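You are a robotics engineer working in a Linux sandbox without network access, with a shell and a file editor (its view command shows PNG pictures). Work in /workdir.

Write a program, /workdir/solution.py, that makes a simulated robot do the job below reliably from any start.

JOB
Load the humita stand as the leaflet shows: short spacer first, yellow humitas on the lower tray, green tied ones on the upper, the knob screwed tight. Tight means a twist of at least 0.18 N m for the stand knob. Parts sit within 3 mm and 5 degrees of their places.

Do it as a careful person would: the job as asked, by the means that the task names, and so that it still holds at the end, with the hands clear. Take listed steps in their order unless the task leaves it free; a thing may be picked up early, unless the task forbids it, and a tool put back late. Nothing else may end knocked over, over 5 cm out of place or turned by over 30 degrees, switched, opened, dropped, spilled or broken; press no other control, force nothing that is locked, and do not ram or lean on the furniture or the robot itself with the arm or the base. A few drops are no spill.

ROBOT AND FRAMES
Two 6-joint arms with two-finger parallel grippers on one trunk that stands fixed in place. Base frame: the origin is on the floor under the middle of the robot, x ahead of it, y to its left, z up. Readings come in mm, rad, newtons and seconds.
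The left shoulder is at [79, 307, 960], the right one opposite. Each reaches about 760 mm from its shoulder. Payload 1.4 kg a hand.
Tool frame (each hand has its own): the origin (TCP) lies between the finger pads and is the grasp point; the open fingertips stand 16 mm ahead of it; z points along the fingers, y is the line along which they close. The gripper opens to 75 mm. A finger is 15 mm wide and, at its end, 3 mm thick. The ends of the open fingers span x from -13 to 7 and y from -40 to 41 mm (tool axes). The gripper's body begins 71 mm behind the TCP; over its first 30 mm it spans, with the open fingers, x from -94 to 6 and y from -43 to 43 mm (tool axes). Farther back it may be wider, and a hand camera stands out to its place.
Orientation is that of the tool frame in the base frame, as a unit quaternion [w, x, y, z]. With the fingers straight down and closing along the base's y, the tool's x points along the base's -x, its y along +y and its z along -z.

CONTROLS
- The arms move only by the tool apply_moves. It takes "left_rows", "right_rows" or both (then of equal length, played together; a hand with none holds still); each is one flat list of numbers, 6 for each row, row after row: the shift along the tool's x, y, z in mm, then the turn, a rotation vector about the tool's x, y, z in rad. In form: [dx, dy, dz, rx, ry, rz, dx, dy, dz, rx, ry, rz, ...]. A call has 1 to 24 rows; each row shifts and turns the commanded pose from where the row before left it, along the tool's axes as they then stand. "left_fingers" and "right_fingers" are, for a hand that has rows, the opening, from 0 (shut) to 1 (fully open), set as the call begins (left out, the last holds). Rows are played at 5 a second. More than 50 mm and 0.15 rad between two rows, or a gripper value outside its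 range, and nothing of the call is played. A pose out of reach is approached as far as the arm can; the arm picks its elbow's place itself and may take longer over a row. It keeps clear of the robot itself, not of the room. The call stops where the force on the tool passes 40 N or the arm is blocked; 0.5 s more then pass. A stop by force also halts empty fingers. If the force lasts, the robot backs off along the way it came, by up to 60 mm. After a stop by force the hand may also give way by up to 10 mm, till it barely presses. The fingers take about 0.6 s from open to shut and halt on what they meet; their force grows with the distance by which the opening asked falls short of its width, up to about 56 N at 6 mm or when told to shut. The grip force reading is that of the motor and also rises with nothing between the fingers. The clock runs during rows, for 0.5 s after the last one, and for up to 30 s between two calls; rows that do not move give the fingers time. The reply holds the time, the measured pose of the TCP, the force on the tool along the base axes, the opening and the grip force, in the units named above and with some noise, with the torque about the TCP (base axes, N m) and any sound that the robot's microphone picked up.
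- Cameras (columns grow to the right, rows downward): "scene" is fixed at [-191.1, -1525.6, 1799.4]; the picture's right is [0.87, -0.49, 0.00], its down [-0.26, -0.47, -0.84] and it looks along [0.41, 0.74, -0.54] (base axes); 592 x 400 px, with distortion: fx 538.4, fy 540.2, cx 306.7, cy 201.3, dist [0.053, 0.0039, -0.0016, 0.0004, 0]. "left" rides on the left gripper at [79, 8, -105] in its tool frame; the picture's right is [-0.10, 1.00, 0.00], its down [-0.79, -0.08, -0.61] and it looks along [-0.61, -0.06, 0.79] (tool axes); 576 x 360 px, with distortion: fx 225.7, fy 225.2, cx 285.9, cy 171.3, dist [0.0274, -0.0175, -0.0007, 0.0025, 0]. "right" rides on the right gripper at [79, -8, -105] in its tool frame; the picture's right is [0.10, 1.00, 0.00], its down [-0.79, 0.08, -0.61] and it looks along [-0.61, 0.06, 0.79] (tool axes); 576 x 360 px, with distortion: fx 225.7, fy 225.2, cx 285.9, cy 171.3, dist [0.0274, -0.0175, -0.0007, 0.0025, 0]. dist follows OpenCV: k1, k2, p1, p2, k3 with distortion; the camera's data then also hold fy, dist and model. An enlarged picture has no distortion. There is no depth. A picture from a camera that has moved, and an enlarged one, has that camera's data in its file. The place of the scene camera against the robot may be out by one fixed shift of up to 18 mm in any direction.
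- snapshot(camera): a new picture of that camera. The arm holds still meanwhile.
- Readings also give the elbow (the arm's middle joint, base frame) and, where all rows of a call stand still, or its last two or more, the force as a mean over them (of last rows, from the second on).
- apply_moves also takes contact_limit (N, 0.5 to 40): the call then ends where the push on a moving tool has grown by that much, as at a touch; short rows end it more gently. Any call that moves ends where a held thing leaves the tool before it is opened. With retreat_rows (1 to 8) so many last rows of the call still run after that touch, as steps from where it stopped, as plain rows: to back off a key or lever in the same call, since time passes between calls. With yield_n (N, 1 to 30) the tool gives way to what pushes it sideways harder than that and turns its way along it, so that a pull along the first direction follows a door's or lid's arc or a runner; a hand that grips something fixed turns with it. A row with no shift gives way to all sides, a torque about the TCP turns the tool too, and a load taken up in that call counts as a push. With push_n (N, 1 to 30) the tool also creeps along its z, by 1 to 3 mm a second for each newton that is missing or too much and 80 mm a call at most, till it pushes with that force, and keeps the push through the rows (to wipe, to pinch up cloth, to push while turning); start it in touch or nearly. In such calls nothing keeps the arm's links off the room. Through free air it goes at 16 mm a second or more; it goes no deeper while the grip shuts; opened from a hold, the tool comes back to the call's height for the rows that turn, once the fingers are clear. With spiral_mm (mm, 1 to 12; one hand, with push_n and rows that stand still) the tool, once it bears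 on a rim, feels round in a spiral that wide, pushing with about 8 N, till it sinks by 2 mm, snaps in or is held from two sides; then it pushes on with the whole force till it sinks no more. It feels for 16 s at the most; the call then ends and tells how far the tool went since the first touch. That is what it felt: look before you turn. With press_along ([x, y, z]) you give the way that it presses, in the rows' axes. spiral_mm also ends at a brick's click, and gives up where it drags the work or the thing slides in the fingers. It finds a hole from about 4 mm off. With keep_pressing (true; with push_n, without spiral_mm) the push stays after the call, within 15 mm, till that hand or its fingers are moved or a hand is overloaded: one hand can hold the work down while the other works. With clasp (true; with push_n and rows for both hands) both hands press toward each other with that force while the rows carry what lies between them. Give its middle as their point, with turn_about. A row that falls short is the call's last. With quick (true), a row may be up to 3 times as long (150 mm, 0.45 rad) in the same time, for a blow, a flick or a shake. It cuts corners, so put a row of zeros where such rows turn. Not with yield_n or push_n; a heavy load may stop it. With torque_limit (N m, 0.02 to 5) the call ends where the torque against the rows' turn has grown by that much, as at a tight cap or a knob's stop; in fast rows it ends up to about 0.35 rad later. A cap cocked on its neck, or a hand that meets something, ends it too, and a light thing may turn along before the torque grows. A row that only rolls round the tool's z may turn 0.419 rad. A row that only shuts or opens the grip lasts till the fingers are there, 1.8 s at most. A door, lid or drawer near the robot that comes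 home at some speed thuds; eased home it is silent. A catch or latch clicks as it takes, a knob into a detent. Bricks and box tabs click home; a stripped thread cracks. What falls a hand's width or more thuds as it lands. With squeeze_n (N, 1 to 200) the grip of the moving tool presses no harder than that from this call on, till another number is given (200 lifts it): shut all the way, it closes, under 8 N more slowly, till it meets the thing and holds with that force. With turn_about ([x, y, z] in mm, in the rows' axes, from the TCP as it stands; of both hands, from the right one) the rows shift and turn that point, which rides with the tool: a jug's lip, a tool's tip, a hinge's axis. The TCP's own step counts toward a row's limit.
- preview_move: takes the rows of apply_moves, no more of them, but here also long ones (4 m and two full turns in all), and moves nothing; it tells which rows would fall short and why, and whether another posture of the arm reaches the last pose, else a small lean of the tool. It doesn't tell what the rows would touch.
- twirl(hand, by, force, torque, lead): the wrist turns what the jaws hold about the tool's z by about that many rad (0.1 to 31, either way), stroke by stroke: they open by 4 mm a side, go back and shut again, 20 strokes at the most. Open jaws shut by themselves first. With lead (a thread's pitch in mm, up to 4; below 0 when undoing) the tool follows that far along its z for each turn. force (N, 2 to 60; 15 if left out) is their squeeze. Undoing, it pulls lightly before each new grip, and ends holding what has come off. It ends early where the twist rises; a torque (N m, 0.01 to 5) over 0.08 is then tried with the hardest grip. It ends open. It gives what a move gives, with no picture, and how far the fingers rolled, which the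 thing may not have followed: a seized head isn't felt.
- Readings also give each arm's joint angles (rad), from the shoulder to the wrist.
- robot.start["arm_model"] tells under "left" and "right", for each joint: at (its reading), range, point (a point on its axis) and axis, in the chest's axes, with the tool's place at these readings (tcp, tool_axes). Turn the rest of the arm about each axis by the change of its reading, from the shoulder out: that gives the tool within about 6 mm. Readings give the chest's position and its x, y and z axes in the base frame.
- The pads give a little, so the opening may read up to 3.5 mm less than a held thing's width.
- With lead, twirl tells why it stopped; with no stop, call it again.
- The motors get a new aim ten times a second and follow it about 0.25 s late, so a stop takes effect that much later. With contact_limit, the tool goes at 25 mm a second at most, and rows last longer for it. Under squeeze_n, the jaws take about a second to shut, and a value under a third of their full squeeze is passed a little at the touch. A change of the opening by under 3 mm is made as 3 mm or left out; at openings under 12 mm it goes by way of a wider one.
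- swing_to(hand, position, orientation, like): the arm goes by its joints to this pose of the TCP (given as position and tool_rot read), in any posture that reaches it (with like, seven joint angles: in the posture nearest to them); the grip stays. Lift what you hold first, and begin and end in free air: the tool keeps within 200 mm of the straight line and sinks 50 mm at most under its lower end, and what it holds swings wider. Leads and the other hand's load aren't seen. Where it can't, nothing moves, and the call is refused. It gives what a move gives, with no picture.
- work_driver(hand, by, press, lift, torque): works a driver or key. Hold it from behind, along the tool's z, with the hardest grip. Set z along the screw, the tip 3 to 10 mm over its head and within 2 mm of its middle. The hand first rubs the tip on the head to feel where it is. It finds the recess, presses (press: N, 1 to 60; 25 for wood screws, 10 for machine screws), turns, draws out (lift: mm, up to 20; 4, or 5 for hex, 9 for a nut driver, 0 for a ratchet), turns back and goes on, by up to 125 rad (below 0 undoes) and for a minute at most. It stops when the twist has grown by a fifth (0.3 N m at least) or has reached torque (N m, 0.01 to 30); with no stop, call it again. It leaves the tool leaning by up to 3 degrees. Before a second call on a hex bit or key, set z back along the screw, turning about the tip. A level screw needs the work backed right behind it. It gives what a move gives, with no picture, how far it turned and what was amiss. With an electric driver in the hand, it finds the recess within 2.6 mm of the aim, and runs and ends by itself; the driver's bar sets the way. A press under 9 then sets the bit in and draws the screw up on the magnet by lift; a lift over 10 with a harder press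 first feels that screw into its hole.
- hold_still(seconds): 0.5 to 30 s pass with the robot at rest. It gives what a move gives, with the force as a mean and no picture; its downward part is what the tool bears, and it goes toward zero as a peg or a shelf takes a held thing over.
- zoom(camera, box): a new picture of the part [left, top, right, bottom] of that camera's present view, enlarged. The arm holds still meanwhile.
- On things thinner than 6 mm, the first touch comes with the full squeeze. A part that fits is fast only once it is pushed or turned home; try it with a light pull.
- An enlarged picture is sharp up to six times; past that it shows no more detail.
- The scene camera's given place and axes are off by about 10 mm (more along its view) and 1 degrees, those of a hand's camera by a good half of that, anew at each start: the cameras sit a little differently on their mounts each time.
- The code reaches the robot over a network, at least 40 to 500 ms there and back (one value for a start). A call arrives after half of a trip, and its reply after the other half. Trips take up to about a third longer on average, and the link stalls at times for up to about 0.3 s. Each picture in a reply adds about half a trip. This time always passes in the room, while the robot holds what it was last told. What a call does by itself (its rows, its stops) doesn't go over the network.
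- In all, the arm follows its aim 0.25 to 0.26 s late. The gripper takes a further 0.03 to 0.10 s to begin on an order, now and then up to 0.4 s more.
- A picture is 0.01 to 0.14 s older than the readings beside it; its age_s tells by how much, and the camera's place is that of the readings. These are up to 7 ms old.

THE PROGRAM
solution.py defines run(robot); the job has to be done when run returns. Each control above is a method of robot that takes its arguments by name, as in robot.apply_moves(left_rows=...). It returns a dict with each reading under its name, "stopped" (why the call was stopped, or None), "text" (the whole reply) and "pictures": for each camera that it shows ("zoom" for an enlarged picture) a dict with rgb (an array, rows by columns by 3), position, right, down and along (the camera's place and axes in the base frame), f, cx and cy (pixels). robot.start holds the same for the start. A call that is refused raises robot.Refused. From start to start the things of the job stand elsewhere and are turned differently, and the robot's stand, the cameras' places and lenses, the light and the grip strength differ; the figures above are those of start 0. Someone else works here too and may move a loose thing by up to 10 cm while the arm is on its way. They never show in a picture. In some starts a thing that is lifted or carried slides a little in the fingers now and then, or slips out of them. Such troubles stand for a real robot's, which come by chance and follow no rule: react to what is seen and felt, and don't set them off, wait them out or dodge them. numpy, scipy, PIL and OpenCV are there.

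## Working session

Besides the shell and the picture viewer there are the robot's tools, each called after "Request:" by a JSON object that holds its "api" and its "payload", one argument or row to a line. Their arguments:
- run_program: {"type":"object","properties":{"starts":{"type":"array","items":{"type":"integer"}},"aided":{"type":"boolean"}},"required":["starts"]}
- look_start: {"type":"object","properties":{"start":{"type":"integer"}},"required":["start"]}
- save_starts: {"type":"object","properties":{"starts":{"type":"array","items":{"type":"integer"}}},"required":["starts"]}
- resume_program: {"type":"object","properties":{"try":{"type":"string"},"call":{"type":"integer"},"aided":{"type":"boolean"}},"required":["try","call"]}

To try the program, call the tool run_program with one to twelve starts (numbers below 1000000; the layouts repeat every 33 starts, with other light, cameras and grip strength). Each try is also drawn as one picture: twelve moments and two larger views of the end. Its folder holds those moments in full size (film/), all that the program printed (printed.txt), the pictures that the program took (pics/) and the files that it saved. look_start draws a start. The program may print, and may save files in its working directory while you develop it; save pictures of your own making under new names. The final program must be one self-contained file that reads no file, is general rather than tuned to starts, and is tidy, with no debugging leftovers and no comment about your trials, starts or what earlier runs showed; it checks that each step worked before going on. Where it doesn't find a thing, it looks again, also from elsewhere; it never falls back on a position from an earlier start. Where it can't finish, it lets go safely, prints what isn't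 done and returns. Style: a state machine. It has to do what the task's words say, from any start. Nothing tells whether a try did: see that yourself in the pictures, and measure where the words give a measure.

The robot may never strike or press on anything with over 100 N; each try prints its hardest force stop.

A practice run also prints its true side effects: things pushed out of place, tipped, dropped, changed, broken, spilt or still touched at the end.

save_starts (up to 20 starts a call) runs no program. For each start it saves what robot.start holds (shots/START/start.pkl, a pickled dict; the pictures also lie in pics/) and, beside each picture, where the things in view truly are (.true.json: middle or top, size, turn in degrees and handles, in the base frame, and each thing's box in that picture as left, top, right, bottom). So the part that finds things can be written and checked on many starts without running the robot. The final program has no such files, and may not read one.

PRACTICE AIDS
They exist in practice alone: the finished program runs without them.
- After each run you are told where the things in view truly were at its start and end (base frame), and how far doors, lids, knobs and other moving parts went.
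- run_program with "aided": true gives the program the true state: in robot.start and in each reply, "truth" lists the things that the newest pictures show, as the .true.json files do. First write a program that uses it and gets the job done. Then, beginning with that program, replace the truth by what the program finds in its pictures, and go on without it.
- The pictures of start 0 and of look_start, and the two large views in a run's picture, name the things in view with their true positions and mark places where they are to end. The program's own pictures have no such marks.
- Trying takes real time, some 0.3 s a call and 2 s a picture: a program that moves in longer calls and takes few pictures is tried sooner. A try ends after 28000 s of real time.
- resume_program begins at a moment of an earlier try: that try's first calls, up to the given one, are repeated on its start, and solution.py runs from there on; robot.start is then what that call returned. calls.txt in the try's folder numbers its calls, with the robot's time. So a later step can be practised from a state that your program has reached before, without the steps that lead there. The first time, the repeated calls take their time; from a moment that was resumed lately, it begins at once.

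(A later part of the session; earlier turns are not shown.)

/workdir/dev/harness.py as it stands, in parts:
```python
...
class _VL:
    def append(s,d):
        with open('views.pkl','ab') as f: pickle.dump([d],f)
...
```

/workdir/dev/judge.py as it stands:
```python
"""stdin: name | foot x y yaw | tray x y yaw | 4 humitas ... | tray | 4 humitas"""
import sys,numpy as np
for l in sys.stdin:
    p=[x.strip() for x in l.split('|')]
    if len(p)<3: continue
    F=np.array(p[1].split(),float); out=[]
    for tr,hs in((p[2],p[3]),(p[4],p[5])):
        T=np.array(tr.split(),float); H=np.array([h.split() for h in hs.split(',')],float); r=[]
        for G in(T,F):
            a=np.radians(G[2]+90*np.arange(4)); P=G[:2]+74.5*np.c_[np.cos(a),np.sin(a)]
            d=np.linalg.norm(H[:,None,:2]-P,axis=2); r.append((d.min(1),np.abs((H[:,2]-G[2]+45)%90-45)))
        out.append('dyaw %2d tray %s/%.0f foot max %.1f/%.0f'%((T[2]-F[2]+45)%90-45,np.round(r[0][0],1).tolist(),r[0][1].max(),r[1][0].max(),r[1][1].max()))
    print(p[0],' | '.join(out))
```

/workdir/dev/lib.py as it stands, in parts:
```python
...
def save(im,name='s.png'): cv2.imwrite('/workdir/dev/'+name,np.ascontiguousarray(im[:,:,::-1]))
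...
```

Request:
{"api": "run_program", "payload": {
  "starts": [154,155,156,157,158,159]
}}

```text
start 154: the program ran to its end; ended at 1596 s after 749 calls; force stops 0; side effects: none; picture: runs/047_start154/film.png
truly, at the start (base frame, mm): steamer stand foot middle [548.0, -72.0, 813.0], turned 150.0 degrees; short spacer middle [254.0, -23.0, 751.0], turned 80.0 degrees; steamer tray middle [527.0, 245.0, 755.0], turned -94.0 degrees; cheese humita middle [295.0, 71.0, 758.0], turned -159.0 degrees; cheese humita middle [312.0, 156.0, 758.0], turned -4.0 degrees; cheese humita middle [266.0, 251.0, 758.0], turned -79.0 degrees; cheese humita middle [353.0, 452.0, 752.0], turned 68.0 degrees; long spacer middle [416.0, 0.0, 758.0], turned 42.0 degrees; steamer tray middle [536.0, -333.0, 755.0], turned -89.0 degrees; sweet humita middle [346.0, -123.0, 758.0], turned -64.0 degrees; sweet humita middle [349.0, -256.0, 758.0], turned -160.0 degrees; sweet humita middle [304.0, -515.0, 752.0], turned 12.0 degrees; sweet humita middle [286.0, -374.0, 758.0], turned 73.0 degrees; stand knob middle [431.0, 75.0, 756.0], turned -166.0 degrees; sweet humita board middle [333.0, -270.0, 743.0], turned -91.0 degrees; cheese humita board middle [312.0, 195.0, 743.0], turned -90.0 degrees
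truly, at the end (base frame, mm): steamer stand foot middle [503.0, -121.0, 813.0], turned 158.0 degrees; short spacer middle [504.0, -121.0, 765.0], turned 29.0 degrees; steamer tray middle [503.0, -122.0, 857.0], turned -112.0 degrees; cheese humita middle [473.0, -190.0, 791.0], turned 158.0 degrees; cheese humita middle [434.0, -94.0, 791.0], turned 68.0 degrees; cheese humita middle [571.0, -150.0, 791.0], turned -111.0 degrees; cheese humita middle [530.0, -51.0, 791.0], turned -22.0 degrees; long spacer middle [503.0, -121.0, 824.0], turned 37.0 degrees; steamer tray middle [503.0, -121.0, 791.0], turned -22.0 degrees; sweet humita middle [530.0, -51.0, 857.0], turned -22.0 degrees; sweet humita middle [572.0, -148.0, 857.0], turned -111.0 degrees; sweet humita middle [475.0, -191.0, 857.0], turned -22.0 degrees; sweet humita middle [433.0, -93.0, 857.0], turned -112.0 degrees; stand knob middle [503.0, -121.0, 888.0], turned -142.0 degrees; sweet humita board middle [333.0, -270.0, 743.0], turned -91.0 degrees; cheese humita board middle [312.0, 195.0, 743.0], turned -90.0 degrees

start 155: the program ran to its end; ended at 1466 s after 830 calls; force stops 0; side effects: none; picture: runs/047_start155/film.png
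truly, at the start (base frame, mm): steamer stand foot middle [636.0, 38.0, 813.0], turned 25.0 degrees; short spacer middle [361.0, 22.0, 751.0], turned -81.0 degrees; steamer tray middle [634.0, 275.0, 755.0], turned 86.0 degrees; cheese humita middle [463.0, 80.0, 758.0], turned 4.0 degrees; cheese humita middle [405.0, 191.0, 758.0], turned 0.0 degrees; cheese humita middle [423.0, 292.0, 758.0], turned 5.0 degrees; cheese humita middle [421.0, 401.0, 758.0], turned 93.0 degrees; long spacer middle [616.0, -110.0, 758.0], turned 33.0 degrees; steamer tray middle [618.0, -294.0, 755.0], turned -101.0 degrees; sweet humita middle [388.0, -106.0, 758.0], turned 29.0 degrees; sweet humita middle [406.0, -223.0, 758.0], turned -5.0 degrees; sweet humita middle [405.0, -301.0, 758.0], turned 1.0 degrees; sweet humita middle [384.0, -448.0, 756.0], turned 42.0 degrees; stand knob middle [520.0, -104.0, 756.0], turned -7.0 degrees; sweet humita board middle [405.0, -262.0, 743.0], turned -91.0 degrees; cheese humita board middle [403.0, 230.0, 743.0], turned -86.0 degrees
truly, at the end (base frame, mm): steamer stand foot middle [545.0, 86.0, 813.0], turned 13.0 degrees; short spacer middle [545.0, 86.0, 765.0], turned -67.0 degrees; steamer tray middle [545.0, 86.0, 791.0], turned 103.0 degrees; cheese humita middle [563.0, 13.0, 791.0], turned 13.0 degrees; cheese humita middle [528.0, 160.0, 791.0], turned 14.0 degrees; cheese humita middle [615.0, 104.0, 791.0], turned -76.0 degrees; cheese humita middle [471.0, 70.0, 791.0], turned -77.0 degrees; long spacer middle [544.0, 86.0, 824.0], turned 60.0 degrees; steamer tray middle [545.0, 86.0, 857.0], turned -77.0 degrees; sweet humita middle [616.0, 102.0, 857.0], turned -78.0 degrees; sweet humita middle [529.0, 159.0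, 857.0], turned 13.0 degrees; sweet humita middle [561.0, 14.0, 857.0], turned 14.0 degrees; sweet humita middle [473.0, 69.0, 857.0], turned 103.0 degrees; stand knob middle [545.0, 86.0, 888.0], turned 29.0 degrees; sweet humita board middle [405.0, -262.0, 743.0], turned -91.0 degrees; cheese humita board middle [403.0, 230.0, 743.0], turned -86.0 degrees
Trouble: the foot is not where it was

start 156: the program ran to its end; ended at 1754 s after 1017 calls; force stops 0; side effects: none; picture: runs/047_start156/film.png
truly, at the start (base frame, mm): steamer stand foot middle [723.0, -137.0, 813.0], turned 140.0 degrees; short spacer middle [560.0, -107.0, 751.0], turned -45.0 degrees; steamer tray middle [731.0, 227.0, 755.0], turned -86.0 degrees; cheese humita middle [499.0, 19.0, 758.0], turned -3.0 degrees; cheese humita middle [506.0, 97.0, 758.0], turned -10.0 degrees; cheese humita middle [525.0, 369.0, 752.0], turned 167.0 degrees; cheese humita middle [466.0, 199.0, 758.0], turned -133.0 degrees; long spacer middle [700.0, 26.0, 758.0], turned -71.0 degrees; steamer tray middle [719.0, -380.0, 755.0], turned -87.0 degrees; sweet humita middle [492.0, -151.0, 756.0], turned 89.0 degrees; sweet humita middle [493.0, -310.0, 758.0], turned 16.0 degrees; sweet humita middle [512.0, -384.0, 758.0], turned 2.0 degrees; sweet humita middle [522.0, -495.0, 758.0], turned -13.0 degrees; stand knob middle [629.0, 32.0, 756.0], turned -103.0 degrees; sweet humita board middle [512.0, -345.0, 743.0], turned -90.0 degrees; cheese humita board middle [510.0, 136.0, 743.0], turned -96.0 degrees
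truly, at the end (base frame, mm): steamer stand foot middle [569.0, -108.0, 813.0], turned 158.0 degrees; short spacer middle [569.0, -108.0, 765.0], turned -36.0 degrees; steamer tray middle [569.0, -107.0, 857.0], turned -112.0 degrees; cheese humita middle [594.0, -38.0, 791.0], turned -22.0 degrees; cheese humita middle [541.0, -177.0, 791.0], turned -21.0 degrees; cheese humita middle [499.0, -81.0, 791.0], turned -110.0 degrees; cheese humita middle [637.0, -135.0, 791.0], turned -112.0 degrees; steamer tray middle [568.0, -108.0, 791.0], turned -21.0 degrees; sweet humita middle [595.0, -40.0, 857.0], turned -22.0 degrees; sweet humita middle [500.0, -79.0, 857.0], turned 68.0 degrees; sweet humita middle [540.0, -178.0, 857.0], turned -22.0 degrees; sweet humita middle [639.0, -136.0, 857.0], turned 68.0 degrees; stand knob middle [569.0, -108.0, 888.0], turned -118.0 degrees; sweet humita board middle [512.0, -345.0, 743.0], turned -90.0 degrees

start 157: the program ran to its end; ended at 1473 s after 876 calls; force stops 0; side effects: none; picture: runs/047_start157/film.png
truly, at the start (base frame, mm): steamer stand foot middle [654.0, -23.0, 813.0], turned 38.0 degrees; short spacer middle [400.0, 32.0, 751.0], turned 123.0 degrees; steamer tray middle [635.0, 220.0, 755.0], turned -94.0 degrees; cheese humita middle [393.0, 95.0, 758.0], turned 169.0 degrees; cheese humita middle [415.0, 187.0, 758.0], turned -6.0 degrees; cheese humita middle [417.0, 265.0, 758.0], turned 0.0 degrees; cheese humita middle [399.0, 371.0, 758.0], turned 23.0 degrees; long spacer middle [398.0, -47.0, 758.0], turned 2.0 degrees; steamer tray middle [615.0, -343.0, 755.0], turned 94.0 degrees; sweet humita middle [410.0, -157.0, 758.0], turned -32.0 degrees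; sweet humita middle [405.0, -261.0, 758.0], turned -6.0 degrees; sweet humita middle [403.0, -339.0, 758.0], turned 0.0 degrees; sweet humita middle [421.0, -536.0, 752.0], turned -51.0 degrees; stand knob middle [463.0, -71.0, 756.0], turned 177.0 degrees; cheese humita board middle [416.0, 226.0, 743.0], turned -92.0 degrees; sweet humita board middle [404.0, -300.0, 743.0], turned -92.0 degrees
truly, at the end (base frame, mm): steamer stand foot middle [456.0, -63.0, 813.0], turned 79.0 degrees; short spacer middle [456.0, -63.0, 765.0], turned 112.0 degrees; steamer tray middle [455.0, -63.0, 791.0], turned -100.0 degrees; cheese humita middle [527.0, -76.0, 791.0], turned -100.0 degrees; cheese humita middle [382.0, -50.0, 791.0], turned -100.0 degrees; cheese humita middle [467.0, 13.0, 791.0], turned -10.0 degrees; cheese humita middle [442.0, -135.0, 791.0], turned -10.0 degrees; long spacer middle [455.0, -63.0, 824.0], turned 1.0 degrees; steamer tray middle [456.0, -63.0, 857.0], turned 79.0 degrees; sweet humita middle [382.0, -48.0, 857.0], turned 79.0 degrees; sweet humita middle [470.0, 10.0, 857.0], turned -10.0 degrees; sweet humita middle [527.0, -76.0, 857.0], turned 80.0 degrees; sweet humita middle [442.0, -135.0, 857.0], turned -10.0 degrees; stand knob middle [456.0, -63.0, 888.0], turned -171.0 degrees; sweet humita board middle [404.0, -300.0, 743.0], turned -92.0 degrees; cheese humita board middle [416.0, 226.0, 743.0], turned -92.0 degrees

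start 158: the program ran to its end; ended at 1663 s after 969 calls; force stops 0; side effects: none; picture: runs/047_start158/film.png
truly, at the start (base frame, mm): steamer stand foot middle [686.0, -98.0, 813.0], turned 6.0 degrees; short spacer middle [488.0, -187.0, 751.0], turned 76.0 degrees; steamer tray middle [686.0, 166.0, 755.0], turned -100.0 degrees; cheese humita middle [494.0, -61.0, 758.0], turned -21.0 degrees; cheese humita middle [438.0, 29.0, 758.0], turned -4.0 degrees; cheese humita middle [438.0, 107.0, 758.0], turned 2.0 degrees; cheese humita middle [469.0, 319.0, 752.0], turned -113.0 degrees; long spacer middle [400.0, -144.0, 758.0], turned 167.0 degrees; steamer tray middle [671.0, -469.0, 755.0], turned -89.0 degrees; sweet humita middle [601.0, -296.0, 752.0], turned 180.0 degrees; sweet humita middle [462.0, -356.0, 758.0], turned -4.0 degrees; sweet humita middle [417.0, -435.0, 758.0], turned 171.0 degrees; sweet humita middle [494.0, -529.0, 758.0], turned 95.0 degrees; stand knob middle [693.0, -216.0, 756.0], turned 9.0 degrees; cheese humita board middle [438.0, 68.0, 743.0], turned -90.0 degrees; sweet humita board middle [462.0, -395.0, 743.0], turned -90.0 degrees
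truly, at the end (base frame, mm): steamer stand foot middle [561.0, -141.0, 813.0], turned -25.0 degrees; short spacer middle [560.0, -141.0, 765.0], turned 51.0 degrees; steamer tray middle [561.0, -141.0, 857.0], turned -115.0 degrees; cheese humita middle [529.0, -208.0, 791.0], turned -24.0 degrees; cheese humita middle [592.0, -73.0, 791.0], turned -24.0 degrees; cheese humita middle [629.0, -171.0, 791.0], turned 65.0 degrees; cheese humita middle [493.0, -110.0, 791.0], turned -115.0 degrees; long spacer middle [562.0, -141.0, 824.0], turned 157.0 degrees; steamer tray middle [561.0, -141.0, 791.0], turned -25.0 degrees; sweet humita middle [493.0, -109.0, 857.0], turned -114.0 degrees; sweet humita middle [628.0, -171.0, 857.0], turned 65.0 degrees; sweet humita middle [591.0, -73.0, 857.0], turned 157.0 degrees; sweet humita middle [531.0, -209.0, 857.0], turned 155.0 degrees; stand knob middle [561.0, -141.0, 888.0], turned 42.0 degrees; sweet humita board middle [462.0, -395.0, 743.0], turned -90.0 degrees
Trouble: the tray is not in the hand
Trouble: the yellow humita is not in the hand

start 159: the program ran to its end; ended at 1342 s after 747 calls; force stops 0; side effects: none; picture: runs/047_start159/film.png
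truly, at the start (base frame, mm): steamer stand foot middle [484.0, -138.0, 813.0], turned -96.0 degrees; short spacer middle [337.0, -168.0, 751.0], turned -113.0 degrees; steamer tray middle [535.0, 172.0, 755.0], turned -100.0 degrees; cheese humita middle [317.0, -89.0, 758.0], turned -151.0 degrees; cheese humita middle [317.0, 17.0, 758.0], turned -1.0 degrees; cheese humita middle [308.0, 333.0, 752.0], turned -153.0 degrees; cheese humita middle [274.0, 111.0, 758.0], turned -159.0 degrees; long spacer middle [513.0, -13.0, 758.0], turned -20.0 degrees; steamer tray middle [528.0, -459.0, 755.0], turned -90.0 degrees; sweet humita middle [493.0, -276.0, 752.0], turned -29.0 degrees; sweet humita middle [275.0, -392.0, 758.0], turned 58.0 degrees; sweet humita middle [309.0, -602.0, 752.0], turned 114.0 degrees; sweet humita middle [322.0, -492.0, 758.0], turned -1.0 degrees; stand knob middle [662.0, -211.0, 756.0], turned -138.0 degrees; sweet humita board middle [320.0, -375.0, 743.0], turned -89.0 degrees; cheese humita board middle [315.0, 56.0, 743.0], turned -87.0 degrees
truly, at the end (base frame, mm): steamer stand foot middle [492.0, -29.0, 813.0], turned -96.0 degrees; short spacer middle [492.0, -28.0, 765.0], turned -89.0 degrees; steamer tray middle [492.0, -29.0, 791.0], turned -95.0 degrees; cheese humita middle [566.0, -36.0, 791.0], turned -95.0 degrees; cheese humita middle [418.0, -22.0, 791.0], turned -95.0 degrees; cheese humita middle [498.0, 45.0, 791.0], turned 175.0 degrees; cheese humita middle [484.0, -104.0, 791.0], turned 175.0 degrees; long spacer middle [491.0, -29.0, 824.0], turned -26.0 degrees; steamer tray middle [492.0, -29.0, 857.0], turned -6.0 degrees; sweet humita middle [500.0, 43.0, 857.0], turned -6.0 degrees; sweet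 humita middle [417.0, -21.0, 857.0], turned 84.0 degrees; sweet humita middle [565.0, -37.0, 857.0], turned -96.0 degrees; sweet humita middle [483.0, -104.0, 857.0], turned -6.0 degrees; stand knob middle [492.0, -29.0, 888.0], turned -52.0 degrees; sweet humita board middle [320.0, -375.0, 743.0], turned -89.0 degrees
```

```bash
cd /workdir; python3 dev/judge.py <<'EOF'
154 | 503 -121 158 | 503 -121 -22 | 473 -190 158, 434 -94 68, 571 -150 -111, 530 -51 -22 | 503 -122 -112 | 530 -51 -22, 572 -148 -111, 475 -191 -22, 433 -93 -112
155 | 545 86 13 | 545 86 103 | 563 13 13, 528 160 14, 615 104 -76, 471 70 -77 | 545 86 -77 | 616 102 -78, 529 159 13, 561 14 14, 473 69 103
156 | 569 -108 158 | 568 -108 -21 | 594 -38 -22, 541 -177 -21, 499 -81 -110, 637 -135 -112 | 569 -107 -112 | 595 -40 -22, 500 -79 68, 540 -178 -22, 639 -136 68
157 | 456 -63 79 | 455 -63 -100 | 527 -76 -100, 382 -50 -100, 467 13 -10, 442 -135 -10 | 456 -63 79 | 382 -48 79, 470 10 -10, 527 -76 80, 442 -135 -10
158 | 561 -141 -25 | 561 -141 -25 | 529 -208 -24, 592 -73 -24, 629 -171 65, 493 -110 -115 | 561 -141 -115 | 493 -109 -114, 628 -171 65, 591 -73 157, 531 -209 155
159 | 492 -29 -96 | 492 -29 -95 | 566 -36 -95, 418 -22 -95, 498 45 175, 484 -104 175 | 492 -29 -6 | 500 43 -6, 417 -21 84, 565 -37 -96, 483 -104 -6
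EOF
for s in 154 155 156 157 158 159; do echo "== $s"; cat runs/047_start$s/printed.txt; ls runs/047_start$s/film | tail -2; grep -n -i "twirl\|torque_limit" runs/047_start$s/calls.txt | tail -2 | cut -c1-260; done
python3 - <<'EOF'
from PIL import Image, ImageDraw
import glob
ims=[]
for s in range(154,160):
    f=sorted(glob.glob(f'/workdir/runs/047_start{s}/film/*.png'))[-1]
    im=Image.open(f).convert('RGB'); im=im.resize((640,int(640*im.height/im.width)))
    ImageDraw.Draw(im).text((5,20),str(s),fill=(255,0,0)); ims.append(im)
w,h=ims[0].size
S=Image.new('RGB',(3*w,2*h))
for i,im in enumerate(ims): S.paste(im,((i%3)*w,(i//3)*h))
S.save('/workdir/dev/s47.png')
EOF
cmp solution.py dev/final_046.py && echo same
```

```text
154 dyaw  0 tray [2.1, 0.9, 1.5, 1.3]/1 foot max 2.1/1 | dyaw  0 tray [2.1, 1.9, 0.1, 1.4]/1 foot max 1.3/1
155 dyaw  0 tray [1.3, 1.4, 2.9, 1.6]/1 foot max 2.9/1 | dyaw  0 tray [1.8, 0.9, 1.0, 0.6]/1 foot max 1.8/1
156 dyaw  1 tray [0.8, 0.6, 0.6, 0.6]/1 foot max 3.1/2 | dyaw  0 tray [2.8, 0.1, 2.2, 1.4]/0 foot max 2.2/0
157 dyaw  1 tray [1.4, 0.4, 2.8, 1.4]/0 foot max 4.3/1 | dyaw  0 tray [1.2, 0.3, 2.5, 1.2]/1 foot max 2.5/1
158 dyaw  0 tray [0.7, 0.7, 1.6, 0.7]/1 foot max 1.6/1 | dyaw  0 tray [0.7, 1.6, 1.6, 1.6]/2 foot max 1.6/2
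159 dyaw  1 tray [0.6, 0.6, 0.5, 1.7]/0 foot max 1.8/1 | dyaw  0 tray [2.1, 0.9, 1.1, 1.5]/0 foot max 2.1/0
== 154
10_1337s.png
11_1596s.png
== 155
Trouble: the foot is not where it was
10_1256s.png
11_1466s.png
== 156
10_1425s.png
11_1754s.png
== 157
10_1306s.png
11_1473s.png
== 158
Trouble: the tray is not in the hand
Trouble: the yellow humita is not in the hand
10_1437s.png
11_1663s.png
== 159
10_1163s.png
11_1342s.png
same
```

View /workdir/dev/s47.png

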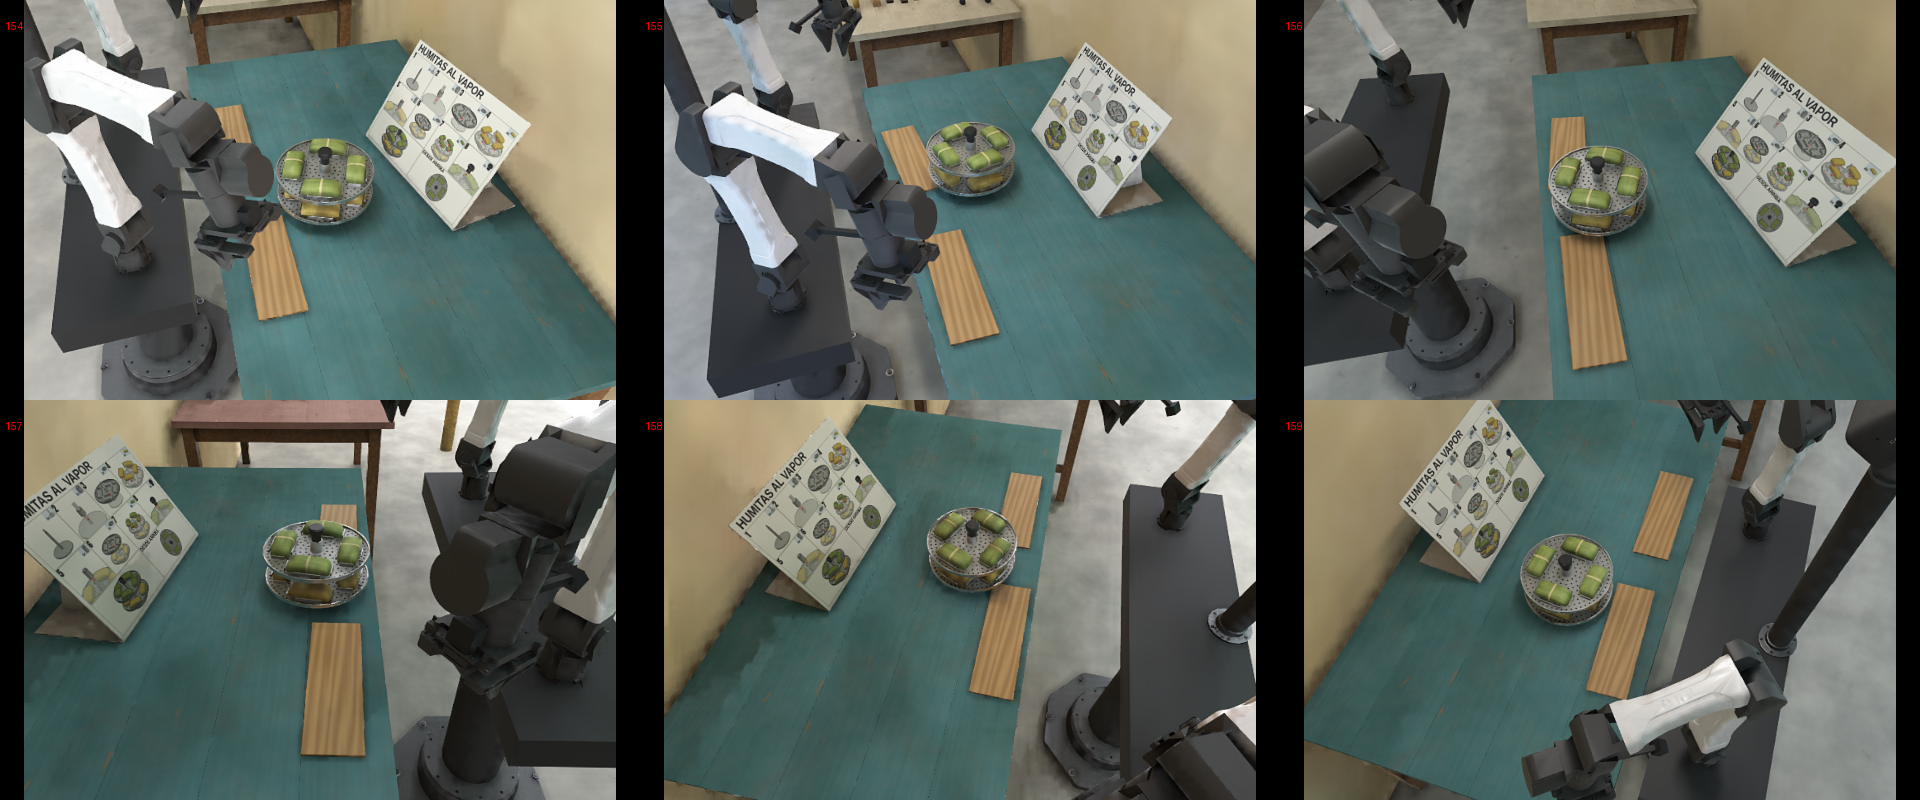

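View /workdir/runs/047_start156/film.png

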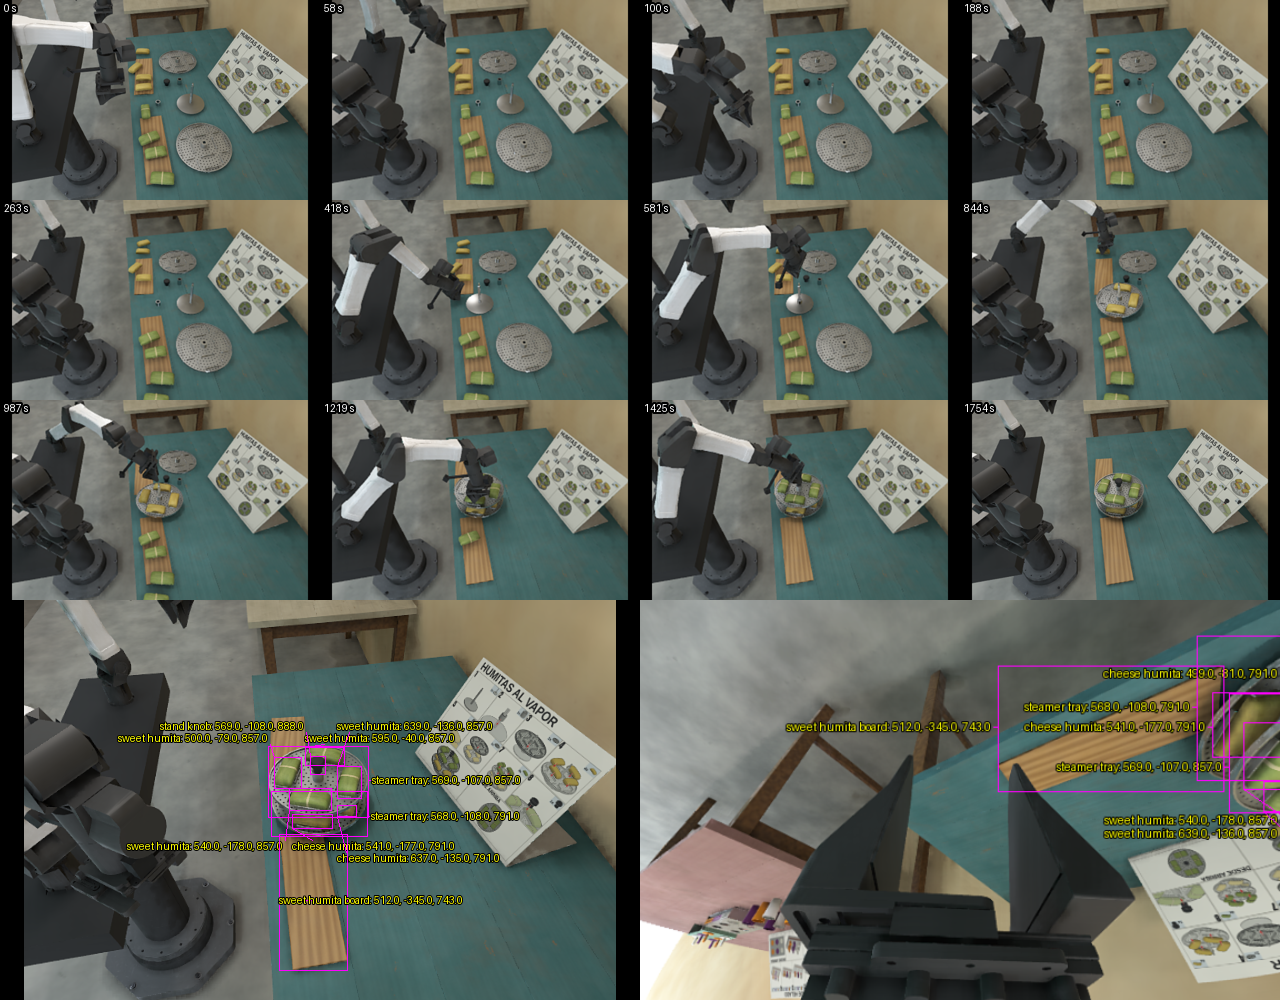

